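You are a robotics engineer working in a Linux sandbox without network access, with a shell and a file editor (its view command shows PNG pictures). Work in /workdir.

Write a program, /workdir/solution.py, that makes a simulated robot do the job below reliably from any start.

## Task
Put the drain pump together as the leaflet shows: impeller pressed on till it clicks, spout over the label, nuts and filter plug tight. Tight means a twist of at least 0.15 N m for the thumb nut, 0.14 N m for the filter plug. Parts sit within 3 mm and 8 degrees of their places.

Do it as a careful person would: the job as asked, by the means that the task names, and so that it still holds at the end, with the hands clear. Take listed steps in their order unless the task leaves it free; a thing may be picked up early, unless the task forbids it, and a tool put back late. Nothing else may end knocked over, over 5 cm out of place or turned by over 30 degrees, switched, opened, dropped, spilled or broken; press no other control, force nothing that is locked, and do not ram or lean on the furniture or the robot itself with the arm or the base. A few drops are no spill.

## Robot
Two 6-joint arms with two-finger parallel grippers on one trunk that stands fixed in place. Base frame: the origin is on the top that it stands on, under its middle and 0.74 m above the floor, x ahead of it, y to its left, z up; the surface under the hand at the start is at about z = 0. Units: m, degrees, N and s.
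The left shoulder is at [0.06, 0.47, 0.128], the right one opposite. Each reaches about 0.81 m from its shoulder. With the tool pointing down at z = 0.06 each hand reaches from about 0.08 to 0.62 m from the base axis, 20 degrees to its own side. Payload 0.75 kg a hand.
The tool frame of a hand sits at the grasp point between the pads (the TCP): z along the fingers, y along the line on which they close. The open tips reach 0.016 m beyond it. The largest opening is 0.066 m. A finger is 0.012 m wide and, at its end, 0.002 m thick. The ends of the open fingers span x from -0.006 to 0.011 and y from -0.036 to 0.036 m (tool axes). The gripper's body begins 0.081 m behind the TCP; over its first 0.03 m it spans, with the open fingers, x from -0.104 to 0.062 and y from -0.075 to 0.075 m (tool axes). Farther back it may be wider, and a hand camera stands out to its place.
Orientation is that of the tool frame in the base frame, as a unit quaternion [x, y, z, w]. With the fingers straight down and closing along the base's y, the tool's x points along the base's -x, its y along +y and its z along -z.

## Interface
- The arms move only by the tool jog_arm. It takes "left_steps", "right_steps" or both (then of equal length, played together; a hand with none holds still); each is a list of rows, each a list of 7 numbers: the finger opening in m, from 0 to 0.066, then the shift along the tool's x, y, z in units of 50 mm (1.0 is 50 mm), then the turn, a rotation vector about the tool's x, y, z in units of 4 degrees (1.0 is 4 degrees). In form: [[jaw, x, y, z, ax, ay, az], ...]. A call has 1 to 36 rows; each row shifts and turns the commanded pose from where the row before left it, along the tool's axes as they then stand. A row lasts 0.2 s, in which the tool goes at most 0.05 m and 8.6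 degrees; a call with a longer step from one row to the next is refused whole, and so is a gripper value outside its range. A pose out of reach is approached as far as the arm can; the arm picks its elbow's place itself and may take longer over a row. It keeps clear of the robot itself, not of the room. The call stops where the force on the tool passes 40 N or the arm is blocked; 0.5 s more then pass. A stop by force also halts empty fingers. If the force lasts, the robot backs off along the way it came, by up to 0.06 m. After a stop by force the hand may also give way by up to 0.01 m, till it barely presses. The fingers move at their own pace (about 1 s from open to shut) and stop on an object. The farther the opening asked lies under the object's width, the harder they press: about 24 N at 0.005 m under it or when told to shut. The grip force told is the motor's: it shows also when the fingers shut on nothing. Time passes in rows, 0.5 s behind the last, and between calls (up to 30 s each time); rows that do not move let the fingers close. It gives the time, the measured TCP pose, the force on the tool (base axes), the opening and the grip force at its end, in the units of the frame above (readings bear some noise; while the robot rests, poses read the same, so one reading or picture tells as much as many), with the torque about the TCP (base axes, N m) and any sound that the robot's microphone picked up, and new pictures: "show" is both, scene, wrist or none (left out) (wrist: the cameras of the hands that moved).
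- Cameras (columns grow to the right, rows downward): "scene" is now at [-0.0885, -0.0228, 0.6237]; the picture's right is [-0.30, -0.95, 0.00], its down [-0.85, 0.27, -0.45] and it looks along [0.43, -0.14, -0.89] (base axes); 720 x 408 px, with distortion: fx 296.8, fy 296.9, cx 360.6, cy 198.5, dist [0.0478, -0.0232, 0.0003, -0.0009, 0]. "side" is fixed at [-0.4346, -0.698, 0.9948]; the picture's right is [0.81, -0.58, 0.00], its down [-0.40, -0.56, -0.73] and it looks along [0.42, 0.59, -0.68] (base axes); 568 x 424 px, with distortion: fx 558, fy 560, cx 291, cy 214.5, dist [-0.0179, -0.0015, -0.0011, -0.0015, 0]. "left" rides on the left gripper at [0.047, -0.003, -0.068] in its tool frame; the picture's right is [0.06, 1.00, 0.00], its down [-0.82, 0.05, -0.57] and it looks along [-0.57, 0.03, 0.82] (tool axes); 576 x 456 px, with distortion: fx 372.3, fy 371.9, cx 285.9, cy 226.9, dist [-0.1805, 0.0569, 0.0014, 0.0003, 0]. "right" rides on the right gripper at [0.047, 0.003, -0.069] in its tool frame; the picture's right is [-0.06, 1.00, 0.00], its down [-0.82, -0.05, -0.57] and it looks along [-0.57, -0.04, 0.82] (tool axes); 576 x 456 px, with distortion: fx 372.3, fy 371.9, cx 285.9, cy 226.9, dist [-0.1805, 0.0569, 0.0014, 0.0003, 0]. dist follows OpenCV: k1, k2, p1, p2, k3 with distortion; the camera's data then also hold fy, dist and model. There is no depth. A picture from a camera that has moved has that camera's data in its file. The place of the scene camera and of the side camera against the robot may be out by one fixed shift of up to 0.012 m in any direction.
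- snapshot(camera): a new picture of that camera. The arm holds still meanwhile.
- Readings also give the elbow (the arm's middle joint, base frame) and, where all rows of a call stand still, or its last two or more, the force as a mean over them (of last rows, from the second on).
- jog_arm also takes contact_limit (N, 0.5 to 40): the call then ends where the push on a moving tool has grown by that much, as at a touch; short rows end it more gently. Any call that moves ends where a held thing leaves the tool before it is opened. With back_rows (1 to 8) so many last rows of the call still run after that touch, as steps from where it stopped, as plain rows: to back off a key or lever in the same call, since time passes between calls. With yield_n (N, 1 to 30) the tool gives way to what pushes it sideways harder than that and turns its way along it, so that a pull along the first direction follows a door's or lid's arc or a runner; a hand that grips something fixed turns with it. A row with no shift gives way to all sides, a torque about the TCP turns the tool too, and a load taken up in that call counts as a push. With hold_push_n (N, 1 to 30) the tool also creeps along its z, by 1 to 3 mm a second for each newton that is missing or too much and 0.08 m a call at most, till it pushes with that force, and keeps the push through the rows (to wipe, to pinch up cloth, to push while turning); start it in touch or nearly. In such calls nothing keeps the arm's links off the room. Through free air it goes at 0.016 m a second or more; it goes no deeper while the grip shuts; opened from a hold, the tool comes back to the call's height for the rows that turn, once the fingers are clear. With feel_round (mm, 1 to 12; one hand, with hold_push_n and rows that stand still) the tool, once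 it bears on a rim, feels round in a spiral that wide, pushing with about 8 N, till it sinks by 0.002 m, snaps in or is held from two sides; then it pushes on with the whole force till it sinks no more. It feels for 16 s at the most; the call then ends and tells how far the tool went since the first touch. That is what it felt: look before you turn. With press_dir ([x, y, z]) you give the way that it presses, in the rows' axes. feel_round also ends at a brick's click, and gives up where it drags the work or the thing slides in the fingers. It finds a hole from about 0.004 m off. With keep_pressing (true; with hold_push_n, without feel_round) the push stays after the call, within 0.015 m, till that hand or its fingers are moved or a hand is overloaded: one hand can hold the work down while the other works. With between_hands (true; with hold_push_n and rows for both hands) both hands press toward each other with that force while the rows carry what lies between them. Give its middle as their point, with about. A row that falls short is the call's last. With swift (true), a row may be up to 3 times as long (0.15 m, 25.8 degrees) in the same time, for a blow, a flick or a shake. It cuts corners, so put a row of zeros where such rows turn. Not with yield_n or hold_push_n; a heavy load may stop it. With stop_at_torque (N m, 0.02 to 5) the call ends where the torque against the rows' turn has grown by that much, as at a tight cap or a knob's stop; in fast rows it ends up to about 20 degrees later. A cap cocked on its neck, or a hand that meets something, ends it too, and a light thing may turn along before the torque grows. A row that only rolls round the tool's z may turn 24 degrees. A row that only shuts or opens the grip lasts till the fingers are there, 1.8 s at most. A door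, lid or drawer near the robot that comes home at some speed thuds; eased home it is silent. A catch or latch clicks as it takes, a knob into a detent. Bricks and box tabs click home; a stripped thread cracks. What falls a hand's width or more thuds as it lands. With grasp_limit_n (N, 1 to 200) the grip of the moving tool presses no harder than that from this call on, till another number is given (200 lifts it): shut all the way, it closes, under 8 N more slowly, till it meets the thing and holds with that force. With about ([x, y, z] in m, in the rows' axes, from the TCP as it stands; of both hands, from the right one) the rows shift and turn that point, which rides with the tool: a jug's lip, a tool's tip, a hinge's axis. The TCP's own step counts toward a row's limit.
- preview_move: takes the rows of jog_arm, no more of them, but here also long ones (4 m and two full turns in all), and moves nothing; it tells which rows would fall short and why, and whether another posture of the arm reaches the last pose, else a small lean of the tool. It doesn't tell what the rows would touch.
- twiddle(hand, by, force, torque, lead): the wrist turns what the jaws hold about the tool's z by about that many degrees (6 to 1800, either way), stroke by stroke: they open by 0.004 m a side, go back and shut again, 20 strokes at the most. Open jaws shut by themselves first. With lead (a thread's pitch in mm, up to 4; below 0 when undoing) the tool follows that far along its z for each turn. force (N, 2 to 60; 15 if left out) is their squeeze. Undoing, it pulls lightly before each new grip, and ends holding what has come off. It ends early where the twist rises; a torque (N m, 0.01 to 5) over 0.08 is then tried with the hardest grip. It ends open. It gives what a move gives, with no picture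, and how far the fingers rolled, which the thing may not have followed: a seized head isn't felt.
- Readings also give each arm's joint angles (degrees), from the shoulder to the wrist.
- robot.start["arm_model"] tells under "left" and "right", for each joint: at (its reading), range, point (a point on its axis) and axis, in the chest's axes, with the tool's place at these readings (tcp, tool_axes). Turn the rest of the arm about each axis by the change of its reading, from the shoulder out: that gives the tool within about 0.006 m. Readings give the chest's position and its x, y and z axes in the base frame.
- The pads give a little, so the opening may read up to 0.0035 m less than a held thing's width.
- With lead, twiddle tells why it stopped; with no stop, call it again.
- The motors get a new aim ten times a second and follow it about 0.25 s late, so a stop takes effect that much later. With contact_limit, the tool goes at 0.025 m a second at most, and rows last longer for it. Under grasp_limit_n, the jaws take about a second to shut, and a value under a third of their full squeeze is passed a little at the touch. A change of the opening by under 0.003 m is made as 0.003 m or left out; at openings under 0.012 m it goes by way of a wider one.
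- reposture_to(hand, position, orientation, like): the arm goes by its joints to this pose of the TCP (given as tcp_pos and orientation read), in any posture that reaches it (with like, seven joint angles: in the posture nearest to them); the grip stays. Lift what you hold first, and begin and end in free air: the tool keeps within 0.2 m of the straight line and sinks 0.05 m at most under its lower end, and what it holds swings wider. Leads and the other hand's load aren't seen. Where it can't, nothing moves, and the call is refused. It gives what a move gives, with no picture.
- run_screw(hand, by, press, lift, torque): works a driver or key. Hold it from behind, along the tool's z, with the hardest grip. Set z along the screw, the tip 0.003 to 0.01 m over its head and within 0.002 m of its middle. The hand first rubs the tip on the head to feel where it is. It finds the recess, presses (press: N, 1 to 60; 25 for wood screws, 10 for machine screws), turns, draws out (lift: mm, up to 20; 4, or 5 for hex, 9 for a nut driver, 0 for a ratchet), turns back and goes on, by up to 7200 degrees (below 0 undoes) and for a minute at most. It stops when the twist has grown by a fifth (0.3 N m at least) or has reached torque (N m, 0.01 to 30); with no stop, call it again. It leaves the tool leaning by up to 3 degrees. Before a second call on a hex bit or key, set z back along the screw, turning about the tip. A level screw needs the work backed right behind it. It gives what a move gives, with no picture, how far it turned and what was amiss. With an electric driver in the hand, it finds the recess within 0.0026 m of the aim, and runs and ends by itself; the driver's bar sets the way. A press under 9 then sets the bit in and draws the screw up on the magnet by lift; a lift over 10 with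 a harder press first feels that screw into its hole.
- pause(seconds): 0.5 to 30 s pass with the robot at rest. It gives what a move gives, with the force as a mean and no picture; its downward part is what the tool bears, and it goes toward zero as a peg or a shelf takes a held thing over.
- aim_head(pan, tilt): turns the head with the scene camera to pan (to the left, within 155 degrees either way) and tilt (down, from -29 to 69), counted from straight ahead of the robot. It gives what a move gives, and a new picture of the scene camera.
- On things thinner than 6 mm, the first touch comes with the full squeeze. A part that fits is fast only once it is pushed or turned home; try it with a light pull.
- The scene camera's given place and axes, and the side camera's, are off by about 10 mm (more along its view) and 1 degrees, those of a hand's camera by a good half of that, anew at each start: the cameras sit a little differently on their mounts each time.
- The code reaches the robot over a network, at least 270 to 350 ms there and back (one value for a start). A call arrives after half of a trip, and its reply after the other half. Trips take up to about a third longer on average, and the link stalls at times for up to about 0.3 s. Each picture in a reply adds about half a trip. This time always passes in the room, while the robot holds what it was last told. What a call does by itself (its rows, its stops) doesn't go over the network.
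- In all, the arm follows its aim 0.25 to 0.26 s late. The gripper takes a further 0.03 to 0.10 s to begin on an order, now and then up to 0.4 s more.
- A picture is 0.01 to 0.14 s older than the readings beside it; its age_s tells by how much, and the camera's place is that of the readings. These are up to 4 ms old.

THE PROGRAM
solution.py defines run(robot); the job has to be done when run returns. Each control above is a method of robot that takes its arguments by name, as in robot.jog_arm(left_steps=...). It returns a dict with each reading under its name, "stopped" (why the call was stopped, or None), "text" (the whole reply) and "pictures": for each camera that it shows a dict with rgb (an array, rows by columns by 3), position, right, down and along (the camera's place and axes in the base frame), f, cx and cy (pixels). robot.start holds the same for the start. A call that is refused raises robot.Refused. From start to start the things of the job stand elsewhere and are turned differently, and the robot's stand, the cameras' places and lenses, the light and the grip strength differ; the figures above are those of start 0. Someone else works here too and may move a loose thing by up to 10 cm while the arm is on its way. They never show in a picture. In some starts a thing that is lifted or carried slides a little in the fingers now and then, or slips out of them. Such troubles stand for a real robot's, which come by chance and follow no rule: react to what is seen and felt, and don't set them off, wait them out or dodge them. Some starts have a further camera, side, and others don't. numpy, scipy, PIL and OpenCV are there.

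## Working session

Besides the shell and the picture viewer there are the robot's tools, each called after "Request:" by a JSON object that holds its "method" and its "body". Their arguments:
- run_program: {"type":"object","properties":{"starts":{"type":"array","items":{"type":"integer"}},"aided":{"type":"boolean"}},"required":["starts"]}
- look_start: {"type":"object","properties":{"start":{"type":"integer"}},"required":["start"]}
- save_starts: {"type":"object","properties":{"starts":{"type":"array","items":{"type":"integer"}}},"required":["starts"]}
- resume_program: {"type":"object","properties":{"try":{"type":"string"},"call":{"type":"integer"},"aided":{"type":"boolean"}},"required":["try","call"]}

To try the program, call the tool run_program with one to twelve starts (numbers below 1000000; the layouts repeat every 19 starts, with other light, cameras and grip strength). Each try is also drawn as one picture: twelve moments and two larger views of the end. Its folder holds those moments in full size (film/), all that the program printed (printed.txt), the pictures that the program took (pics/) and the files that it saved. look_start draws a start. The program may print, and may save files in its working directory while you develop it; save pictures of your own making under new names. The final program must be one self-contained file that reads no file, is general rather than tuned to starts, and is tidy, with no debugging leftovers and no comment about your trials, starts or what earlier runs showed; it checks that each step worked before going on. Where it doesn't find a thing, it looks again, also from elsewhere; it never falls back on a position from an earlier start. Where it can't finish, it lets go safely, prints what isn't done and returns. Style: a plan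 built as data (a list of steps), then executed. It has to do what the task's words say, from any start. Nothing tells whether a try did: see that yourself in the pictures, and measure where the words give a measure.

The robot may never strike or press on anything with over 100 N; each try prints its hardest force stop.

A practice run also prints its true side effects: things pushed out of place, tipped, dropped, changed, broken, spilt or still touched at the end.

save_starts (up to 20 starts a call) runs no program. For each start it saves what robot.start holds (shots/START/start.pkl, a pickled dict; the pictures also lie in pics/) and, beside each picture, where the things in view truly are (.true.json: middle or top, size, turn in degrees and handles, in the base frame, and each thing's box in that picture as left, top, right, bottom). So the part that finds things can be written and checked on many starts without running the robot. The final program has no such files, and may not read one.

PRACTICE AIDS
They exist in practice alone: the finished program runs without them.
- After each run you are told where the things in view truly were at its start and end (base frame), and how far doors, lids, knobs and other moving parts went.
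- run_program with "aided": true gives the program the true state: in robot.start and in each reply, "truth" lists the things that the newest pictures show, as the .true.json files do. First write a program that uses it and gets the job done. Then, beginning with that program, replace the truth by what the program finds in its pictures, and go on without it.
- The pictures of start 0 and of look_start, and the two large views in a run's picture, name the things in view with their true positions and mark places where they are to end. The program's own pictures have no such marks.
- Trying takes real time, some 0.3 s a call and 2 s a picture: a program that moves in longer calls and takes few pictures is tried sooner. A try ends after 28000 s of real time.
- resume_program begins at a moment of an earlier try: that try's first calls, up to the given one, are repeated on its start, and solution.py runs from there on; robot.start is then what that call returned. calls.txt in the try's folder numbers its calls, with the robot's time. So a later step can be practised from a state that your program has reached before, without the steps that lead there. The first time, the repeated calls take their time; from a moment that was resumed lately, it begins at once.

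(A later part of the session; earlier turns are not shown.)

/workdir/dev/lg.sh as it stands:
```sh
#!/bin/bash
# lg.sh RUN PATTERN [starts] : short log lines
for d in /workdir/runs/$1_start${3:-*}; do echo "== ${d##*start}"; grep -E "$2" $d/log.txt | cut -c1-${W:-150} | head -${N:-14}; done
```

```bash
cd /workdir; sed -n 1,380p src/80_job.py
```

```text
# ---------------------------------------------------------------- the job

@dataclass
class Grip:
    """How a part is taken."""
    height: float             # of the fingertips over its foot
    width: float
    force: float = 200.0
    gap: float = 16.0         # how much wider the fingers open
    yaw: float = 0.0          # of the hand against the part, where the part is not round
    aside: float = 0.0        # of the fingertips from its axis, along the line on which they close

    def opening(self):
        return min(self.width + self.gap, WIDEST)

    def tool(self, yaw, pitch=0.0, deeper=0.0):
        """The tool's pose in the part's frame. It pitches about the point that the fingers pinch."""
        pinch = frame((0, self.aside, self.height + TIP - PINCH[2, 3]), rotation((0, pitch, 0)))
        return upright((0, 0, 0), yaw) @ pinch @ DOWN @ frame((0, 0, deeper)) @ inverse(PINCH)


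@dataclass
class Stance:
    """A pose in which the hand may take a part or lay it down."""
    tool: np.ndarray
    opening: float
    cost: float
    grip: Grip = None


@dataclass
class Press:
    """How the fingertips push a part home."""
    opening: float
    home: float               # the height of its foot there
    click: bool = False


@dataclass
class Hook:
    """How a close-fitting disc or ring gets past the spigot's rim: tilted, its low edge first, then sideways."""
    tilt: float
    start: float              # its offset toward the low side as it goes down
    end: float                # and when that edge is drawn against the spigot
    up: float                 # how high over the flange it is drawn
    nudge: tuple              # opening, height and distance from the axis of fingertips that touch it where it has caught


@dataclass
class Thread:
    """How a part is screwed down, stroke by stroke."""
    height: float             # of the fingertips over its foot
    sweep: float              # of one stroke
    pitch: float
    turns: float              # from the thread's start to where it bears
    off: float                # of its axis from the wrist's, along the tool's x
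    notch: float              # by which it is tightened between two readings of the twist
    lean: float = 0.0         # of the hand, away from the housing
    sink: float = 0.0         # of the hand's aim in a stroke, to keep the pump down on the table
    squeeze: float = 200.0    # while it is tightened; the fingers slip before the thread could strip


@dataclass
class Fitting:
    """A part and its place in the motor's frame. Its foot meets the pump at the height `rim`,
    is let go at `drop` and then lies at `seat`."""
    name: str
    shape: Shape
    board: str                # on which it lies at first
    side: str                 # of the hand that puts it on
    grip: Grip
    rim: float
    drop: float
    seat: float
    at: tuple = (0.0, 0.0)
    guide: str = None         # the part whose axis it goes onto
    yaw: float = 0.0          # of the hand against the motor
    lean: float = 0.0         # of the part toward the side on which it is held
    hook: Hook = None
    press: Press = None
    thread: Thread = None
    rescue: Grip = None       # by which it is stood up, where that differs from its grip


TIGHT = 0.26     # N m: the twist that is asked for, and a margin for the noise of its reading


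class Job:
    def __init__(self, robot, fittings):
        self.link, self.belief = Link(robot), Belief()
        self.hands = {side: Hand(self.link, self.belief, side) for side in ("left", "right")}
        self.bench = Bench(self.link, self.belief)
        self.motor, self.parts, self.fittings = self.bench.motor, self.bench.parts, fittings
        self.parts.update({fitting.name: Thing(self.belief, fitting.name, fitting.shape) for fitting in fittings})
        self.hand = None      # the one at work
        self.troubles, self.random = 0, np.random.default_rng(1)

    def whim(self, size):
        """A random change, which keeps a step that is tried again from going the same way."""
        return self.random.uniform(-size, size) * min(self.troubles / 3, 1)

    # ------------------------------------------------------------ getting about

    def loose(self):
        """The parts of this hand's board that are not yet on the pump."""
        parts = [self.parts[fitting.name] for fitting in self.fittings if fitting.board == self.hand.side]
        return [part for part in parts if not part.carrier and part is not self.hand.load]

    def least_height(self, pose, low=False):
        """The height at which the hand clears everything in this pose. A load is carried low."""
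        points = carry(pose, self.hand.hull())
        low = (low or self.hand.load) and all(thing.known for thing in (self.motor, *self.loose()))
        return pose[2, 3] + ((self.bench.ceiling(points) if low else self.bench.headroom()) - points[:, 2]).max()

    def lifted(self, pose, low=False):
        return shifted(pose, max(self.least_height(pose, low) - pose[2, 3], 0) * UP)

    def way_to(self, goal):
        """Poses that lead to the goal over whatever lies between, with ramps where the height changes."""
        start = self.hand.pose()
        if np.linalg.norm((goal - start)[:2, 3]) < 15 and np.abs((goal - start)[:3, :3]).max() < 0.2:
            return line(start, goal, 12)
        way = [start, *line(start, goal, 16 if self.hand.load else 24)]
        places, least = np.array([pose[:3, 3] for pose in way]), np.array([self.least_height(pose) for pose in way])
        least[[0, -1]] = np.maximum(least, places[:, 2])[[0, -1]]
        heights = (least - np.linalg.norm(places[:, None, :2] - places[:, :2], axis=2)).max(1)
        way = [shifted(pose, (height - pose[2, 3]) * UP) for pose, height in zip(way, heights)]
        return way + line(way[-1], goal, 12)

    def within_reach(self, goal, *further):
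        """Whether the hand gets to a goal, and from there straight on, without meeting the leaflet."""
        way, back = self.way_to(goal) + list(further), inverse(self.bench.boards["left"].pose())
        hulls = [carry(back @ pose, self.hand.hull()) for pose in way]
        inside = [EASEL.holds(points[points[:, 2] > 45], 0).sum() for points in hulls]
        return max(inside) <= 2 * inside[0] and not inside[-1] and self.hand.reaches(*way)

    def easiest(self, stances):
        """The stance within reach that costs least and leaves the hand the most room; None if there is none."""
        ranked = sorted(stances, key=lambda stance: stance.cost + self.bench.crowding(stance.tool, stance.opening) + self.whim(4))
        best = next((stance for stance in ranked[:200] if self.within_reach(stance.tool @ frame((0, 0, -70)), stance.tool)), None)
        best and note("stance", [s is best for s in ranked].index(True), "of", len(ranked), "cost", best.cost, "crowding", self.bench.crowding(best.tool, best.opening), "at", best.tool[:3, 3], "z", best.tool[:3, 2], "x", best.tool[:3, 0])  # dev
        return best

    def travel(self, goal):
        self.hand.move(*self.way_to(goal))

    def face(self, point, distance, yaw, lean=0.0, low=False):
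        """A picture of a point from this side, or None where the arm does not reach."""
        yaw = self.hand.inward * yaw + self.whim(35)
        vantage = self.lifted(self.hand.vantage(point, distance, yaw * DEG, lean * DEG), low)
        if not self.within_reach(vantage):
            return None
        with suppress(FellShort):
            self.travel(vantage)
        return self.hand.picture()

    def clear_out(self):
        self.hand.move(self.lifted(self.hand.pose()), stride=8, learn=False)

    def park(self):
        hand = self.hand
        rest = shifted(DOWN, (230, -340 * hand.inward, 220))
        self.clear_out()
        hand.move(rest, learn=False)
        hand.reposture(hand.joints)
        self.hand = None

    def survey(self):
        start = self.link.robot.start["pictures"]
        for side, self.hand in self.hands.items():
            self.hand.find_fingers(Picture(start[side]))
            self.park()
        if self.bench.survey(Picture(start["scene"])):
            return
        for pan, tilt in ((0, 62), (12, 55), (-12, 55), (0, 45)):
            if self.bench.survey(Picture(self.link.call("aim_head", pan=pan, tilt=tilt)["pictures"]["scene"])):
                return
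        raise Trouble("the motor and the boards are not in sight")

    def use(self, side):
        """Brings a hand in. Its looks at the motor from three sides tell where both of them truly are."""
        if self.hand is self.hands[side] and self.motor.known:
            return self.hand
        if self.hand:
            self.park()
        hand = self.hand = self.hands[side]
        place, self.motor.known = self.motor.place(), False
        looks = 0
        for yaw, lean, distance in ((60, 15, 220), (90, 0, 190), (20, 25, 190), (20, 0, 190), (60, 0, 290), (0, 0, 290)):
            picture = self.face(place + FLANGE * UP, distance, yaw, lean)
            if picture is None:
                continue
            hand.find_fingers(picture)
            if self.bench.track(hand, picture, self.motor) or self.bench.search(hand, picture, self.motor, place, 130):
                place, self.motor.known, looks = self.motor.place(), True, looks + 1
            if looks == 3:
                break
        if not looks:
            raise Trouble("the motor is not in sight")
        return hand

    def look_at_pump(self):
        picture = self.hand.picture()
        if not self.bench.track(self.hand, picture, self.motor):
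            self.motor.known = False
            raise Trouble("the motor is not where it was")
        if self.hand.load:
            self.bench.observe_load(self.hand, picture)
        return picture

    # ------------------------------------------------------------ taking a part

    def views(self, part):
        """Places at which to look for a part, each with the side to look from. A board that holds
        something not yet seen comes first."""
        board = self.bench.boards[self.hand.side].place()
        home = board if part.latest() is None else part.latest()[:3, 3]
        grid = [np.array([x, self.hand.inward * y, 0.0]) for x in range(110, 480, 120) for y in range(-360, 130, 120)]
        views = [(board, 0)] * (part.last is None or any(other.latest() is None for other in self.loose()))
        views += [(home, 60), (home, -20)]
        views += [(place, 40) for place in sorted(grid, key=lambda place: np.linalg.norm(place - home))]
        return [(np.array([*place[:2], self.bench.ground(place)]), yaw) for place, yaw in views]

    def take_stock(self, picture, centre, sought):
        """Learns from a wide picture where the motor, the board and its other parts are."""
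        hand, bench, board = self.hand, self.bench, self.bench.boards[self.hand.side]
        near = [anchor for anchor in (board, self.motor) if np.linalg.norm((anchor.place() - centre)[:2]) < 140]
        others = [part for part in self.loose() if part is not sought]
        for anchor in near:
            bench.track(hand, picture, anchor)
        for part in others:
            if part.known and bench.in_view(hand, picture, part) and not bench.track(hand, picture, part):
                part.lose()
        for part in others:
            if board in near and not part.known:
                bench.search(hand, picture, part, centre, 140)

    def find(self, part):
        """Looks where the part should be and, if it is not there, all over the table. Tells whether it is found."""
        hand, bench, leads = self.hand, self.bench, []
        hand.jaw = WIDEST
        for centre, yaw in self.views(part):
            picture = self.face(centre, 270, yaw, 15)
            if picture is None:
                continue
            self.take_stock(picture, centre, part)
            if part.known:
                if not bench.in_view(hand, picture, part):
                    continue
                if bench.track(hand, picture, part):
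                    return True
                part.lose()
            if bench.search(hand, picture, part, centre, 140) and (not part.upset or self.examine(part, part.pose())):
                return True
            for promise, guess in bench.glimpses(picture, part, centre) if part.upset else ():
                if promise < 0.7:
                    leads.append((promise, guess))
                elif self.examine(part, guess):
                    return True
        return any(self.examine(part, guess) for _, guess in sorted(leads, key=lambda lead: -lead[0])[:3])

    def examine(self, part, guess):
        """Looks closely from three sides whether a part lies near a guessed pose."""
        place, pictures = carry(guess, part.shape.middle()), []
        part.put(guess, 5, 5, 10)
        try:
            for yaw in (0, 120, 60, -60, 180):
                if len(pictures) < 3:
                    pictures += filter(None, [self.face(place, 120 + 2 * part.shape.radius, yaw, low=True)])
        finally:
            part.known = False
        return len(pictures) > 1 and self.bench.identify(pictures, part, guess)

    def proper_stances(self, fitting):
        """The ways to take a standing part as it is to be put on."""
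        part, grip = self.parts[fitting.name], fitting.grip
        own, best = yaw_of(part.pose()), yaw_of(self.bench.boards[self.hand.side].pose())
        if part.shape is IMPELLER:
            yaws = best + wrap(own + grip.yaw - best, 90 * DEG) + np.radians([0, 90, -90])
        elif part.shape is HOUSING:
            yaws, best = own + np.radians(np.arange(-60, 181, 20)), own
        else:
            yaws = best + np.radians(np.arange(-105, 106, 15))
        return [Stance(part.pose() @ grip.tool(yaw - own), grip.opening(), abs(wrap(yaw - best)), grip)
                for yaw in yaws if part.stands()]

    def rescue_stances(self, fitting):
        """The ways to take a part as it lies. The less the hand is pitched against it, the better it stands it up."""
        pose, grip, stances = self.parts[fitting.name].pose(), fitting.rescue or copy(fitting.grip), []
        level = np.arctan2(pose[2, 1], pose[2, 0])
        for yaw, pitch, deeper in product(range(0, 360, 20), range(-180, 180, 9), (3, 0, -2, -4)):
            tool = pose @ grip.tool(level + yaw * DEG, pitch * DEG, deeper)
            if -tool[2, 2] > np.cos(48 * DEG):
                cost = 12 + abs(pitch) / 7 + 8 * abs(tool[2, 1]) - 2 * tool[2, 0] - deeper / 2
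                stances.append(Stance(tool, grip.opening(), cost, grip))
        return stances

    def get_at(self, fitting):
        """Brings in a hand that reaches a part, and gives its stance there."""
        part = self.parts[fitting.name]
        y = (self.bench.boards[fitting.board].pose() if part.latest() is None else part.latest())[1, 3]
        for side in sorted(self.hands, key=lambda side: (self.hands[side].inward * y > 60, side != fitting.side)):
            self.use(side)
            stance = self.find(part) and self.easiest(self.proper_stances(fitting) + self.rescue_stances(fitting))
            if stance:
                return stance
            part.upset = True
        raise Trouble(f"the {part.name} is out of {'reach' if part.known else 'sight'}")

    def grasp(self, part, stance):
        hand, grip, tool = self.hand, stance.grip, inverse(part.pose()) @ stance.tool
        anchor = min((self.motor, self.bench.boards[hand.side]), key=lambda thing: np.linalg.norm(thing.place() - part.place()))
        clear = TIP - carry(inverse(tool), skin(*part.shape.solids))[:, 2].min()
        note("pick", part.name, part.place(), "tilt", tilt_of(part.pose()) / DEG, truth(self, part.name))  # dev

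        def before(gap):
            return part.pose() @ tool @ frame((0, 0, -gap))

        def look():
            picture, place = hand.picture(), part.place()
            anchor.doubt(0.3, 0.2)
            self.bench.observe(hand, picture, anchor)
            if not self.bench.track(hand, picture, part):
                part.lose()
            if not part.known or np.linalg.norm((part.place() - place)[:2]) > 8:
                raise Trouble(f"the {part.name} is not where it was")

        hand.jaw = stance.opening
        self.travel(before(clear + 45))
        look()
        hand.move(before(clear + 8), stride=12)
        look()
        part.upset = True
        hand.approach(before(3), 1.0)
        look()
        hand.approach(before(0), 0.8)
        hand.shut(grip.force)
        hold = inverse(hand.pose()) @ part.pose()
        note("grip", hand.opening(), hand.reading("gripper_force"), hold[:3, 3])  # dev
        if abs(hand.opening() - grip.width) > 4.5:
            part.lose()
            raise Trouble(f"the fingers have not closed on the {part.name}")
        hold[1, 3] -= carry(hold, grip.height * UP)[1] + grip.aside
        hand.take(part, hold)
        self.bench.observe_load(hand, hand.picture())
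        hand.rise(32, stride=5)
        self.bench.observe_load(hand, hand.picture())

    def set_down(self, spot):
        """Lays the load down, as nearly upright as the hand can turn it."""
        hand, part, floor, stances = self.hand, self.hand.load, self.bench.ground(spot), []
        for yaw, lean in product(range(-180, 180, 30), range(-56, 57, 4)):
            tool = upright((0, 0, 0), yaw * DEG) @ frame(axes=rotation((0, lean * DEG, 0))) @ DOWN
            load = tool @ hand.held()
            shift = (*(spot - carry(load, part.shape.middle()))[:2], floor - carry(load, skin(*part.shape.solids))[:, 2].min())
            stances.append(Stance(shifted(tool, shift), round(hand.opening()) + 10, tilt_of(load) / (8 * DEG) + abs(yaw) / 120))
        stance = self.easiest(stances)
        if not stance:
            raise Trouble(f"there is no room to lay the {part.name} down")
        self.travel(shifted(stance.tool, 14 * UP))
        self.bench.observe_load(hand, hand.picture())
        hand.rise(floor - hand.lowest() - 0.5, stride=1.5)
        hand.relax()
        self.open_and_leave(stance.opening)
        note("set down", part.name, part.last[:3, 3], "tilt", tilt_of(part.last) / DEG)  # dev
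        if tilt_of(part.last) < 20 * DEG:
            part.put(upright((*part.last[:2, 3], floor), yaw_of(part.last)), 2, 1, 4 if part.shape.period else 0.1)

    def pick(self, fitting):
        """Gets a part into the hand that puts it on. One that has fallen over is stood up first. One that only the
        other hand reaches is handed on by way of the table, before or behind the motor."""
        for _ in range(6):
            stance = self.get_at(fitting)
            self.grasp(self.parts[fitting.name], stance)
            if stance.grip is not fitting.grip:
                self.set_down(self.bench.free_spot(self.hand.side))
            elif self.hand.side != fitting.side:
                x = self.motor.place()[0]
```

```bash
cd /workdir; sed -n 381,720p src/80_job.py; cat dev/hooks.py
```

```text
                self.set_down(np.array([x + np.copysign(108, 215 - x), 0, 0]))
            else:
                return
        raise Trouble(f"the {fitting.name} does not stand up")

    def open_and_leave(self, opening):
        hand = self.hand
        if hand.load:
            hand.let_go()
        hand.grip(min(opening, WIDEST))
        self.clear_out()

    # ------------------------------------------------------------ putting it on

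    def over(self, fitting, foot, miss=(0, 0), tilt=0.0):
        """The tool's pose that holds the load over its place, with its foot at this height."""
        motor, back = self.motor.pose(), inverse(self.hand.held())
        axis = self.parts[fitting.guide].place() if fitting.guide else carry(motor, (*fitting.at, 0))
        place = (*(axis[:2] + miss), foot)
        if fitting.shape is HOUSING:
            return upright(place, yaw_of(motor)) @ back
        return (upright(place, yaw_of(motor) + fitting.yaw) @ frame(axes=rotation((-fitting.lean, tilt, 0)))
                @ upright((0, 0, 0), yaw_of(DOWN) - yaw_of(back)) @ back)

    def report(self, fitting, tag):  # dev
        hand = self.hand  # dev
        held = hand.pose() @ hand.held()  # dev
        note(tag, "load", held[:3, 3] - self.motor.place(), "tilt", held[:2, 2] / DEG, "F", hand.reading("contact_force"), "w", hand.opening(), truth(self, fitting.name))  # dev

    def hover(self, fitting):
        self.travel(self.lifted(self.over(fitting, fitting.rim)))
        self.look_at_pump()
        for up, tolerance in ((12, 3.0), (3, 1.0)):
            self.hand.approach(self.over(fitting, fitting.rim + up), tolerance)
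            self.look_at_pump()
            self.report(fitting, "hover")  # dev

    def enter(self, fitting):
        """Lowers the load past the rim; where it bears on the rim, it tries again a little aside."""
        hand, depth = self.hand, min(5, fitting.rim - fitting.drop + 1)
        for attempt in range(8):
            miss = (attempt > 1) * 0.8 * np.array([np.cos(2.4 * attempt), np.sin(2.4 * attempt)])
            hand.approach(self.over(fitting, fitting.rim + 2, miss))
            hand.move(self.over(fitting, fitting.rim - depth, miss), stride=1.5, learn=False)
            self.look_at_pump()
            self.report(fitting, "enter")  # dev
            if hand.foot() < fitting.rim - depth / 2:
                return
        raise Trouble(f"the {fitting.name} does not go on")

    def lower(self, fitting):
        hand, push = self.hand, 0
        while hand.foot() > fitting.drop + 1.5 and push < 7:
            before = hand.foot()
            hand.move(self.over(fitting, max(before - (3 if push else 16), fitting.drop - 0.5)), stride=1.5, learn=False, push=push)
            push += 2 * (hand.foot() > before - 1.5)
            self.report(fitting, f"lower {push}")  # dev
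        if hand.foot() > fitting.drop + 3:
            raise Trouble(f"the {fitting.name} is stuck on its way down")

    def hook_in(self, fitting):
        hand, hook = self.hand, fitting.hook
        low_side = upright((0, 0, 0), yaw_of(self.motor.pose()) + fitting.yaw)[:2, 0]
        floor = fitting.seat + fitting.shape.radius * np.sin(hook.tilt)

        def tilted(up, offset):
            return self.over(fitting, floor + up, offset * low_side, hook.tilt)

        hand.move(tilted(6, hook.start), stride=3, learn=False)
        self.look_at_pump()
        hand.approach(tilted(hook.up, hook.start), 0.7, tries=3)
        self.report(fitting, "hook")  # dev
        for up in (hook.up, -0.5):
            hand.move(tilted(up, hook.end), stride=0.7, learn=False)
            self.report(fitting, "hook")  # dev

    def nudge(self, fitting, lean):
        """Slides a part that has caught on the spigot's rim off it; `lean` is the turn by which it is tilted."""
        hand, (opening, height, distance) = self.hand, fitting.hook.nudge
        way = np.sign(fitting.hook.end) * unit(np.cross(lean, UP))
        yaw = hand.inward * 30 * DEG + wrap(np.arctan2(way[1], way[0]) - hand.inward * 30 * DEG, 180 * DEG)

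        def behind(gap):
            return shifted(Grip(height, opening).tool(yaw), self.motor.place() - (distance + gap) * way)

        hand.jaw = opening
        self.travel(shifted(behind(4), 15 * UP))
        self.look_at_pump()
        hand.approach(behind(4), 1.0)
        hand.move(behind(-5), stride=1, learn=False)
        note("nudged", hand.reading("contact_force"), (hand.pose() - behind(0))[:3, 3] @ way)  # dev
        hand.move(behind(3), stride=2, learn=False)
        self.clear_out()

    def sits(self, fitting):
        """Sees whether a part that has left the fingers lies at its place."""
        hand, part = self.use(fitting.side), self.parts[fitting.name]
        place = carry(self.motor.pose(), (*fitting.at, fitting.seat + part.shape.height / 2))
        yaw = 0.0 if part.shape is HOUSING else yaw_of(inverse(self.motor.pose()) @ part.latest())
        for turn in (0, 35, 0, 35) if fitting.hook else (0, 35):
            hand.jaw, facing = WIDEST, yaw_of(self.motor.pose()) + hand.inward * turn * DEG
            self.travel(self.lifted(hand.vantage(place, 130, facing)))
            picture = self.look_at_pump()
            part.put(upright((*fitting.at, fitting.seat), yaw), 1.0, 2.5, 8 if part.shape.period else 0.1, carrier=self.motor)
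            off = self.bench.askew(hand, picture, part)
            note("placed", part.name, off if off is None else off / [1, 1, 1, DEG, DEG, DEG], truth(self, part.name))  # dev
            caught = off is not None and fitting.hook and off[2] + part.shape.radius * np.hypot(*off[3:5]) > 3
            if off is not None and not caught and np.hypot(*off[:2]) < 2.5 and off[2] < (5 if fitting.press else 2):
                self.bench.observe(hand, picture, part)
                if not fitting.press:
                    part.set_height(fitting.seat)
                return True
            part.lose()
            if caught:
                self.nudge(fitting, self.motor.axes @ part.axes @ off[3:])
        return False

    def fit(self, fitting):
        """Puts a part on the pump, unless it is there."""
        part, place = self.parts[fitting.name], carry(self.motor.pose(), (*fitting.at, 0))
        near = part.latest() is not None and np.linalg.norm(part.latest()[:2, 3] - place[:2]) < 10
        if part.carrier or near and self.sits(fitting):
            return
        self.pick(fitting)
        self.hover(fitting)
        if fitting.drop < fitting.rim:
            self.enter(fitting)
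            self.lower(fitting)
        if fitting.hook:
            self.hook_in(fitting)
        else:
            self.hand.relax()
        self.open_and_leave(fitting.grip.width + (5 if fitting.grip.aside else 8))
        if not self.sits(fitting):
            raise Trouble(f"the {fitting.name} is not at its place")

    def press(self, fitting):
        """Puts a part on and pushes it home with the fingertips, harder and harder."""
        self.fit(fitting)
        hand, part, press = self.use(fitting.side), self.parts[fitting.name], fitting.press
        home, heard = press.home + part.shape.height, len(self.link.sounds)

        def tips_at(height):
            axis = self.parts[fitting.guide].place()[:2]
            return upright((*axis, height), yaw_of(self.motor.pose())) @ DOWN @ frame((-PAD, 0, -TIP))

        def clicked():
            return any("snap" in sound or "click" in sound for sound in self.link.sounds[heard:])

        top = part.place()[2] + part.shape.height
        hand.jaw = press.opening
        self.travel(tips_at(top + 15))
        self.look_at_pump()
        hand.approach(tips_at(top + 4), 0.7)
        push, stalls = 0, 0
        while push < 34 and not clicked() and (press.click or stalls < 3):
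            before = hand.tips()
            hand.move(tips_at(before - (1.5 if push else 3)), stride=1.5, learn=False, push=push)
            if hand.tips() > before - 0.6:
                push, stalls = push + 2.5, stalls + (hand.tips() < home + 1.5)
            note("press", push, hand.tips(), hand.reading("contact_force"), truth(self, part.name))  # dev
            if hand.tips() < home - 4:
                part.lose()
                raise Trouble(f"the {part.name} is not under the fingers")
        depth = hand.tips()
        self.open_and_leave(press.opening)
        if depth > home + 2 or press.click and not clicked():
            raise Trouble(f"the {part.name} has not gone home")
        part.set_height(press.home)

    # ------------------------------------------------------------ screwing it down

    def stroke_start(self, fitting, up=0.0):
        thread = fitting.thread
        foot = fitting.seat - thread.pitch * min(self.parts[fitting.name].turns, thread.turns)
        place = carry(self.motor.pose(), (*fitting.at, foot + thread.height + up))
        return (upright(place, yaw_of(self.motor.pose()) + fitting.yaw) @ frame(axes=rotation((0, -thread.lean, 0)))
                @ DOWN @ upright((0, 0, 0), -thread.sweep / 2) @ frame((-thread.off, 0, -TIP)))

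    def straddle(self, fitting):
        """Sets the open fingers round a part, for the start of a stroke."""
        hand = self.hand
        hand.jaw = fitting.grip.width + 8
        if np.linalg.norm((hand.pose() - self.stroke_start(fitting))[:3, 3]) > 8:
            self.travel(self.lifted(self.stroke_start(fitting)))
            self.look_at_pump()
            hand.move(self.stroke_start(fitting, fitting.shape.height - fitting.thread.height + 5), stride=6)
        self.look_at_pump()
        hand.approach(self.stroke_start(fitting), 0.8)
        hand.relax()

    def stroke(self, fitting, steps, force, limit):
        """One stroke. It is cut short where the twist passes the limit, and tells whether it was."""
        hand, part, thread = self.hand, self.parts[fitting.name], fitting.thread
        wide, turned, tight = hand.jaw, 0.0, False
        twists = []  # dev
        while turned < 0.999 * thread.sweep and not tight:
            sink = [] if turned or not thread.sink else [(0, thread.sink, 0)]
            hand.twirl((0, 0, 0), *sink, (0, 0, thread.sweep / steps), (0, 0, 0), grasp_limit_n=force)
            turned, twist, width = turned + thread.sweep / steps, hand.twist(), hand.opening()
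            twists.append(twist)  # dev
            if twist > limit:
                hand.twirl((0, 0, 0))
                tight = (twist + hand.twist()) / 2 > limit
        torque = hand.reading("wrist_torque")  # dev
        hand.twirl((wide, -thread.sink, 0), (wide, 0, 0), (wide, 0, -turned))
        hand.drag = max(hand.drag - 0.1 * (hand.twist() + 2 * hand.drag), 0)
        note("stroke", np.array(twists), torque, width, part.turns, truth(self, part.name), truth(self, "housing")[-7:], truth(self, "motor")[-17:], "drag", hand.drag)  # dev
        if abs(width - fitting.grip.width) > 4:
            if not self.sits(fitting):
                raise Trouble(f"the {part.name} is gone")
            raise Trouble(f"the fingers have not closed on the {part.name}")
        part.turns += 0.94 * turned / (360 * DEG)
        part.set_height(fitting.seat - thread.pitch * min(part.turns, thread.turns))
        return tight

    def strokes(self, fitting, *how):
        """Makes one stroke after the other, and sets the hand anew now and then or where it has crept."""
        hand = self.use(fitting.side)
        while True:
            self.straddle(fitting)
            for _ in range(14):
                yield self.stroke(fitting, *how)
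                if np.linalg.norm((hand.pose() - self.stroke_start(fitting))[:3, 3]) > 3.5:
                    break

    def run_down(self, fitting):
        """Puts a part on and screws it down lightly, till shortly before it bears."""
        part = self.parts[fitting.name]
        self.fit(fitting)
        for _ in self.strokes(fitting, 1, 8, np.inf):
            if part.turns > fitting.thread.turns - 0.55:
                return

    def tighten(self, fitting):
        """Screws on with a hard grip, till two strokes meet the full twist."""
        part, thread, count = self.parts[fitting.name], fitting.thread, 0
        if not part.carrier:
            self.run_down(fitting)
        end = part.turns + thread.turns / 2
        for tight in self.strokes(fitting, round(thread.sweep / thread.notch), thread.squeeze, TIGHT):
            count += tight
            if count == 2:
                return
            if part.turns > end:
                raise Trouble(f"the {part.name} does not get tight")

    # ------------------------------------------------------------ after trouble

    def recover(self):
        """Takes the hand clear; a load is laid on the board, to be taken anew."""
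        hand = self.hand
        if hand and hand.load:
            self.clear_out()
            self.set_down(self.bench.free_spot(hand.side))
        elif hand:
            hand.relax()
            self.open_and_leave(hand.opening() + 8 if hand.jaw == 0 else hand.jaw)

    def retire(self):
        if self.hand:
            self.recover()
            self.hand.jaw = WIDEST
            self.park()


NUT_THREAD = Thread(7.5, 36 * DEG, 1.0, 5.9, 1.5, 6 * DEG, lean=6 * DEG)
PLUG_THREAD = Thread(30, 100 * DEG, 3.0, 2.15, 0.5, 4 * DEG, sink=4.0, squeeze=22)
FITTINGS = ROTOR_IN, PLATE_ON, SEAL_ON, IMPELLER_ON, GASKET_ON, HOUSING_ON, RIGHT_NUT, LEFT_NUT, PLUG_IN = [
    Fitting("rotor", ROTOR, "left", "left", Grip(37, 8), FLANGE, 26, 26, rescue=Grip(14, 19.7)),
    Fitting("bearing plate", PLATE, "left", "left", Grip(6.5, 21), 86, 65, 56, guide="rotor",
            hook=Hook(5 * DEG, -0.5, 4.0, 2.4, (10, 67, 15.9)), rescue=Grip(-1, 43)),
    Fitting("seal", SEAL, "left", "left", Grip(2.5, 19, force=5), 86, 81.5, 80.5, guide="rotor", press=Press(11, 69)),
    Fitting("impeller", IMPELLER, "left", "left", Grip(6.5, 17, gap=12, yaw=45 * DEG), 86, 79.5, 79, guide="rotor",
            press=Press(5, 78, click=True)),
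    Fitting("gasket", GASKET, "left", "left", Grip(1.8, 7.4, force=20, aside=30.8), 63, 63, 55.6, yaw=-90 * DEG, lean=3 * DEG,
            hook=Hook(8 * DEG, 2.0, -5.0, 1.8, (30, 57.5, 37.8))),
    Fitting("housing", HOUSING, "right", "right", Grip(49, 40.2, gap=18), STUD_TOP, 63.4, 63.4, rescue=Grip(54, 40.2)),
    Fitting("right nut", NUT, "right", "right", Grip(4, 24), STUD_TOP, 75, 75, (0, -STUD_SPAN), yaw=90 * DEG,
            thread=NUT_THREAD, rescue=Grip(7, 24)),
    Fitting("left nut", NUT, "right", "left", Grip(4, 24), STUD_TOP, 75, 75, (0, STUD_SPAN), yaw=-90 * DEG,
            thread=NUT_THREAD, rescue=Grip(7, 24)),
    Fitting("filter plug", PLUG, "right", "right", Grip(30, 43), 129.4, 108, 108, yaw=45 * DEG, thread=PLUG_THREAD),
]

# Both nuts are run down before either is tightened: one alone would tip the housing over the gasket.
PLAN = [
    ("find the motor and the boards", Job.survey),
    ("put the rotor in", Job.fit, ROTOR_IN),
    ("put the bearing plate on", Job.fit, PLATE_ON),
    ("push the seal on", Job.press, SEAL_ON),
    ("press the impeller on till it clicks", Job.press, IMPELLER_ON),
    ("lay the gasket on", Job.fit, GASKET_ON),
    ("put the housing on, its spout over the label", Job.fit, HOUSING_ON),
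    ("run the right nut down", Job.run_down, RIGHT_NUT),
    ("run the left nut down", Job.run_down, LEFT_NUT),
    ("tighten the left nut", Job.tighten, LEFT_NUT),
    ("tighten the right nut", Job.tighten, RIGHT_NUT),
    ("go over the left nut again", Job.tighten, LEFT_NUT),
    ("screw the filter plug in", Job.run_down, PLUG_IN),
    ("tighten the filter plug", Job.tighten, PLUG_IN),
]
TRIES = 8


def attempt(job, title, action, *arguments):
    """Carries out a step, and tries it again after trouble. Tells whether it is done."""
    for job.troubles in range(TRIES):
        try:
            if job.troubles:
                job.recover()
            action(job, *arguments)
            return True
        except Trouble as trouble:
            print(f"{title}: {trouble}")
            note("TROUBLE", title, trouble)  # dev
    return False


def run(robot):
    job = Job(robot, FITTINGS)
    for index, step_of_plan in enumerate(PLAN):
        checkpoint(job, index)  # dev
        if not attempt(job, *step_of_plan):
            print("Not done:", "; ".join(title for title, *_ in PLAN[index:]))
            break
    else:
        print("The pump is put together.")
    attempt(job, "take the hand clear", Job.retire)

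import pickle,time,traceback,os
np.set_printoptions(precision=2,suppress=True,linewidth=220)
DEV={'calls':[],'shots':0,'out':'.'}
def note(*a):
    with open(DEV['out']+'/log.txt','a') as f: print(f"[{len(DEV['calls'])}]",*[f'{x:.2f}' if isinstance(x,(float,np.floating)) else x for x in a],file=f)
def trace(*a):
    with open(DEV['out']+'/trace.txt','a') as f: print(f"[{len(DEV['calls'])}]",*a,file=f)
class Saver(pickle.Pickler):
    def persistent_id(s,o):
        if isinstance(o,Recorder): return 'robot'
        return s.names.get(id(o))
def checkpoint(job,index):
    with open(f"{DEV['out']}/state_{index}.pkl",'wb') as f:
        p=Saver(f);p.names={id(v):k for k,v in globals().items() if isinstance(v,type) and v.__module__==Saver.__module__ or isinstance(v,Shape)}
        p.dump((job,DEV.get('base',0)+len(DEV['calls'])))
    note('=== step',index,'call',DEV.get('base',0)+len(DEV['calls']),'t',job.link.reply['t'])
def restore(path,robot):
    class U(pickle.Unpickler):
        def persistent_load(s,k): return robot if k=='robot' else globals()[k]
    job,DEV['base']=U(open(path,'rb')).load();print('restored',job.link.reply['t'],robot.start['t']);return job
def overlay(pic,items,scale=1.5,rot=True,text=None):
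    im=np.clip((pic.root/16)**2-4,0,255).astype(np.uint8)[:,:,::-1]
    im=cv2.resize(im,None,fx=scale,fy=scale,interpolation=cv2.INTER_CUBIC)
    for edges,pose in items:
        if not len(edges.points): continue
        px,n,off,st,sh=pic.nearest_edges(edges,pose,2)
        for q,o,s,h,w in zip(px,off,st,sh,edges.weights):
            if h and w: cv2.circle(im,tuple(np.round(((q+.5)*scale-.5)*16).astype(int)),int(11*scale),(0,255,0) if s>.25 and abs(o)<1 else (255,0,255),-1,cv2.LINE_AA,4)
    if rot: im=im[::-1,::-1].copy()
    if text: cv2.putText(im,text,(4,16),0,.5,(255,255,0),1,cv2.LINE_AA)
    return im
def tile(ims,cols,out='/workdir/pics/m.png'):
    h=max(i.shape[0] for i in ims);w=max(i.shape[1] for i in ims)
    W=np.zeros((h*((len(ims)+cols-1)//cols),w*cols,3),np.uint8)
    for k,i in enumerate(ims): W[k//cols*h:k//cols*h+i.shape[0],k%cols*w:k%cols*w+i.shape[1]]=i
    cv2.imwrite(out,W)
def show(pic,edges,pose,text):
    if not hasattr(pic,'items'): pic.items=[];pic.text=f"{len(DEV['calls'])}";pic.n=len(DEV['calls'])
    pic.items.append((edges,pose));pic.text+=' '+text
    cv2.imwrite(f"{DEV['out']}/ov_{pic.n:04d}.jpg",overlay(pic,pic.items,1.25,pic.width<600,pic.text),[1,90])
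class Recorder:
    def __init__(s,robot): s.r=robot;s.start=robot.start;s.Refused=robot.Refused
    def __getattr__(s,name):
        if name.startswith('__'): raise AttributeError(name)
        def call(**k):
            try: reply=getattr(s.r,name)(**k)
            except s.Refused as e:
                DEV['calls'].append((name,k,str(e)));raise
            DEV['calls'].append((name,k,reply));return reply
        return call
def pack(reply):
    if isinstance(reply,str) or not reply.get('pictures'): return reply
    return {**reply,'pictures':{c:{**p,'rgb':cv2.imencode('.png',p['rgb'])[1]} for c,p in reply['pictures'].items()}}
def unpack(reply):
    if isinstance(reply,str) or not reply.get('pictures'): return reply
    return {**reply,'pictures':{c:{**p,'rgb':cv2.imdecode(p['rgb'],1)} for c,p in reply['pictures'].items()}}
def recorded(fn):
    def run(robot):
        try: fn(Recorder(robot))
        except Exception: print(traceback.format_exc())
        pickle.dump((pack(robot.start),[(n,k,pack(r)) for n,k,r in DEV['calls']]),open('rec.pkl','wb'))
    return run
def truth(job,name):
    T=job.link.reply.get('truth',[]);M=[t for t in T if t['name']=='pump motor']
    o=np.array(M[0]['centre'])*[1,1,0] if M else 0
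    return ' | '.join(f"TRUE {'rel' if M else 'abs'} {(1000*(np.array(t['centre'])-o))[:2].round()} z {(1000*np.array(t['foot_top_z'])).round()} yaw {t['yaw']} tilt {t['tilt']}" for t in T if name.split()[-1] in t['name'] and 'board' not in t['name'] and not ('nut' in name and t['foot_top_z'][0]<0.012))


def resumed(path,first,last=99):
    def run(robot):
        job=restore('/workdir/runs/'+path+f'/state_{first}.pkl',robot);job.fittings=FITTINGS
        for h in job.hands.values(): h.__dict__.setdefault('drag',0.02);h.inward=-1 if h.side=='left' else 1
        for p in job.parts.values(): p.__dict__.setdefault('turns',0.0)
        for index in range(first,min(last+1,len(PLAN))):
            if index>first: checkpoint(job,index)
            if not attempt(job,*PLAN[index]): print('NOT DONE',PLAN[index][0]);return
        checkpoint(job,index+1)
        if last>=len(PLAN): attempt(job,'clear',Job.retire)
    return run
```

```bash
cd /workdir; N=70 W=170 bash dev/lg.sh 042 'DROP|RESULT|TROUBLE|identify|stance|set down|grip|pick' 5; N=50 W=170 bash dev/lg.sh 042 'DROP|RESULT|TROUBLE|identify|stance|set down|grip|pick|stopped' 7
```

```text
== 5
[23] stance 0 of 807 cost 0.00 crowding 0 at [333.93 199.74  63.68] z [ 0.  0. -1.] x [-1.   -0.05  0.  ]
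[23] pick rotor [330.14 199.53  10.98] tilt 0.00 TRUE rel [ 46. 179.] z [11. 71.] yaw -87.0 tilt 0
[26] TROUBLE drop the rotor is not where it was
[34] stance 0 of 807 cost 0.00 crowding 0 at [334.39 200.68  63.71] z [ 0.  0. -1.] x [-1.   -0.06  0.  ]
[34] pick rotor [330.59 200.47  11.01] tilt 0.00 TRUE rel [ 46. 179.] z [11. 71.] yaw -87.0 tilt 0
[52] grip 6.70 32.10 [ 4.3   0.32 51.77]
[62] DROP rotor from [316.98 124.21 121.64] [([1027.0, -52.0, -730.0], 90)]
[81] identify rotor [345. 293.  16.] [321. 308.   3.] tilt 46.06 score 0.36 merit 0.40
[97] identify rotor [290.  17.  54.] [293.  17.  49.] tilt 108.97 score 0.51 merit 0.92
[98] stance 0 of 360 cost 29.39 crowding 49.77 at [290.37  18.96  68.92] z [ 0.01 -0.01 -1.  ] x [ 0.87 -0.49  0.02]
[98] pick rotor [307.96   9.12  57.82] tilt 108.97 TRUE rel [743. -72.] z [-744. -716.] yaw -113.0 tilt 90
[101] TROUBLE pick the rotor is not where it was
[120] identify rotor [257. -15.  59.] [253. -17.  62.] tilt 90.40 score 0.31 merit -0.01
[136] identify rotor [289.  17.  61.] [289.  24.  50.] tilt 93.86 score 0.58 merit 0.89
[137] stance 0 of 336 cost 26.72 crowding 48.21 at [288.22  20.33  69.21] z [ 0.02  0.06 -1.  ] x [0.31 0.95 0.07]
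[137] pick rotor [295.11  41.1   53.95] tilt 93.86 TRUE rel [743. -72.] z [-744. -716.] yaw -113.0 tilt 90
[167] grip 0.00 25.00 [19.31 -4.8  20.06]
[167] TROUBLE pick the fingers have not closed on the rotor
[186] identify rotor [334. 199.  14.] [332. 195.   9.] tilt 61.01 score 0.37 merit 0.79
[202] identify rotor [298.  17.  69.] [292.  19.  51.] tilt 103.85 score 0.45 merit 0.88
[203] stance 0 of 352 cost 28.31 crowding 42.26 at [295.53  18.87  70.74] z [ 0.08 -0.01 -1.  ] x [-0.99  0.12 -0.08]
[203] pick rotor [309.55  17.13  57.85] tilt 103.85 TRUE rel [743. -72.] z [-744. -716.] yaw -113.0 tilt 90
[233] grip 0.00 24.90 [-12.38   9.24  19.97]
[233] TROUBLE pick the fingers have not closed on the rotor
[239] TROUBLE pick the left arm has not got to its goal
[258] identify rotor [333. 201.  15.] [341. 204.  11.] tilt 130.18 score 0.27 merit 0.48
[270] identify rotor [256. -12.  66.] [280.  18.  74.] tilt 130.54 score 0.33 merit 0.88
[286] identify rotor [261. -28.  75.] [257. -24.  65.] tilt 66.09 score 0.30 merit 0.14
[298] identify rotor [301.  16.  67.] [294.   6.  48.] tilt 57.86 score 0.42 merit 0.56
[299] stance 0 of 400 cost 21.58 crowding 62.88 at [295.99   2.34  66.93] z [-0.03  0.06 -1.  ] x [-0.37  0.93  0.07]
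[299] pick rotor [288.76  20.25  41.48] tilt 57.86 TRUE rel [743. -72.] z [-744. -716.] yaw -113.0 tilt 90
[302] TROUBLE pick the rotor is not where it was
[321] identify rotor [297.  18.  70.] [294.  18.  49.] tilt 108.67 score 0.49 merit 0.88
[322] stance 0 of 360 cost 29.45 crowding 48.33 at [298.05  16.76  69.31] z [ 0.01 -0.   -1.  ] x [-0.94  0.33 -0.01]
[322] pick rotor [309.87  12.67  58.01] tilt 108.67 TRUE rel [743. -72.] z [-744. -716.] yaw -113.0 tilt 90
[325] TROUBLE pick the rotor is not where it was
[344] identify rotor [290.  18.  56.] [291.  23.  51.] tilt 108.26 score 0.41 merit 0.97
[345] stance 0 of 376 cost 29.44 crowding 26.81 at [294.16  26.61  71.16] z [ 0.  0. -1.] x [-0.64 -0.77 -0.  ]
[345] pick rotor [302.15  36.12  59.77] tilt 108.26 TRUE rel [743. -72.] z [-744. -716.] yaw -113.0 tilt 90
[348] TROUBLE pick the rotor is not where it was
[367] identify rotor [289.  17.  56.] [293.  21.  51.] tilt 106.27 score 0.45 merit 0.88
[368] stance 0 of 360 cost 29.37 crowding 40.16 at [298.22  21.31  70.37] z [-0.03 -0.   -1.  ] x [-0.99 -0.14  0.03]
[368] pick rotor [310.13  22.94  58.55] tilt 106.27 TRUE rel [743. -72.] z [-744. -716.] yaw -113.0 tilt 90
[371] TROUBLE pick the rotor is not where it was
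[372] RESULT rotor False [([1027.0, -52.0, -730.0], 90)] 861 s
== 7
[23] stance 0 of 807 cost 0.00 crowding 0 at [237.18 149.2   63.67] z [ 0.  0. -1.] x [-1.    0.01  0.  ]
[23] pick rotor [233.38 149.25  10.97] tilt 0.00 TRUE rel [ 37. 150.] z [11. 71.] yaw -90.0 tilt 0
[49] grip 6.70 30.00 [ 3.53 -0.5  51.84]
[59] DROP rotor from [215.46  59.98 152.95] [([213.0, 125.0, 21.0], 90)]
[78] identify rotor [201.  11.  59.] [199.   4.  51.] tilt 94.90 score 0.50 merit 0.88
[79] stance 0 of 336 cost 25.09 crowding 35.29 at [195.52  -1.76  69.65] z [ 0.13  0.2  -0.97] x [0.54 0.81 0.24]
[79] pick rotor [209.27  18.68  55.8 ] tilt 94.90 TRUE rel [ 20. 125.] z [ 7. 35.] yaw -110.0 tilt 90
[97] TROUBLE pick the rotor is not where it was
[116] identify rotor [234. 149.  26.] [233. 144.  16.] tilt 131.14 score 0.42 merit 0.65
[117] stance 0 of 496 cost 23.54 crowding 0 at [235.22 153.9   26.26] z [-0.15 -0.64 -0.75] x [-0.17 -0.73  0.66]
[117] pick rotor [229.73 130.51  30.38] tilt 131.14 TRUE rel [ 20. 125.] z [ 7. 35.] yaw -110.0 tilt 90
[125] stopped in row 6 (left hand): the force on the tool passed its limit at 50 N (the readings are from after the stop); the commanded pose is now the measured one
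[126] TROUBLE pick stopped in row 6 (left hand): the force on the tool passed its limit at 50 N (the readings are from after the stop); the commanded pose is now the meas
[145] identify rotor [195.  -1.  64.] [199. -13.  50.] tilt 67.29 score 0.57 merit 0.41
[146] stance 0 of 352 cost 22.85 crowding 50.11 at [200.62 -16.56  68.9 ] z [-0.02  0.07 -1.  ] x [-0.31  0.95  0.07]
[146] pick rotor [194.14   3.12  45.96] tilt 67.29 TRUE rel [ 20. 123.] z [ 7. 35.] yaw -110.0 tilt 90
[149] TROUBLE pick the rotor is not where it was
[168] identify rotor [229. 119.  12.] [227. 116.  17.] tilt 95.35 score 0.59 merit 0.37
[169] stance 0 of 352 cost 19.39 crowding 13 at [216.24 119.83  28.84] z [ 0.63 -0.21 -0.75] x [ 0.71 -0.24  0.66]
[169] pick rotor [244.15 110.31  21.9 ] tilt 95.35 TRUE rel [ 20. 123.] z [ 7. 35.] yaw -110.0 tilt 90
[199] grip 24.90 29.90 [12.07  1.53 26.09]
[199] TROUBLE pick the fingers have not closed on the rotor
[218] identify rotor [232. 114.  11.] [229. 113.  19.] tilt 84.75 score 0.54 merit 0.09
[219] stance 0 of 352 cost 21.96 crowding 3.10 at [216.13 114.36  31.56] z [ 0.69  0.01 -0.73] x [ 0.64 -0.49  0.6 ]
[219] pick rotor [245.98 107.    20.14] tilt 84.75 TRUE rel [ 22. 119.] z [ 7. 35.] yaw -108.0 tilt 90
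[241] grip 17.90 30.10 [15.17  0.25 29.23]
[247] stance 3 of 348 cost 1.61 crowding 0 at [183.78 186.87  42.07] z [ 0.   -0.79 -0.62] x [-0.    0.62 -0.79]
[254] set down rotor [186.63 171.69  12.6 ] tilt 7.10
[259] stance 0 of 807 cost 0.26 crowding 0 at [189.74 179.26  63.02] z [ 0.  0. -1.] x [-0.97 -0.25  0.  ]
[259] pick rotor [186.06 178.33  10.32] tilt 0.00 TRUE rel [ -9. 176.] z [11. 71.] yaw 74.0 tilt 0
[283] grip 6.70 29.90 [ 4.1   0.27 53.25]
[289] RESULT rotor True [([184.0, 177.0, 73.0], 0)] 660 s
[291] stance 0 of 348 cost 0.02 crowding 0 at [187.41 174.76  64.29] z [ 0.  0. -1.] x [-1.  0.  0.]
[298] set down rotor [181.28 174.62   9.28] tilt 0.32
[318] stance 0 of 807 cost 0.00 crowding 0 at [ 144.16 -301.7    30.69] z [ 0.  0. -1.] x [-1.   -0.06  0.  ]
[318] pick right nut [ 140.37 -301.94   10.99] tilt 0.00 
[332] grip 23.90 30.00 [ 5.38  0.58 19.99]
[342] DROP right nut from [ 167.75 -171.16   94.58] [([141.0, -248.0, 19.0], 0), ([201.0, -149.0, 19.0], 180)]
[361] identify right nut [ 197. -150.   18.] [ 200. -149.   17.] tilt 176.65 score 0.64 merit 0.65
[362] stance 0 of 768 cost 32.24 crowding 1 at [ 211.17 -140.85   26.3 ] z [-0.56 -0.37 -0.74] x [-0.58 -0.45  0.67]
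[362] pick right nut [ 199.41 -149.37   26.53] tilt 176.65 
[386] grip 22.30 29.50 [11.79 -1.16  9.2 ]
[394] stance 2 of 348 cost 10.36 crowding 0 at [ 148.96 -295.14   38.92] z [ 0.79  0.   -0.62] x [-0.62  0.   -0.79]
[401] set down right nut [ 143.05 -293.71   27.51] tilt 84.14
[417] identify right nut [ 151. -288.   18.] [ 152. -290.   21.] tilt 90.55 score 0.66 merit 0.83
[418] stance 0 of 360 cost 20.15 crowding 1 at [ 161.12 -290.03   31.03] z [-0.32  0.   -0.95] x [-0.95  0.01  0.32]
[418] pick right nut [ 144.43 -289.91   23.14] tilt 90.55 
[434] grip 22.10 29.90 [13.21  0.65 11.75]
[449] stance 11 of 348 cost 3.49 crowding 0 at [ 152.97 -297.26   32.62] z [ 0.69  0.   -0.72] x [-0.72  0.   -0.69]
[456] set down right nut [ 145.57 -300.14   13.48] tilt 29.86
```

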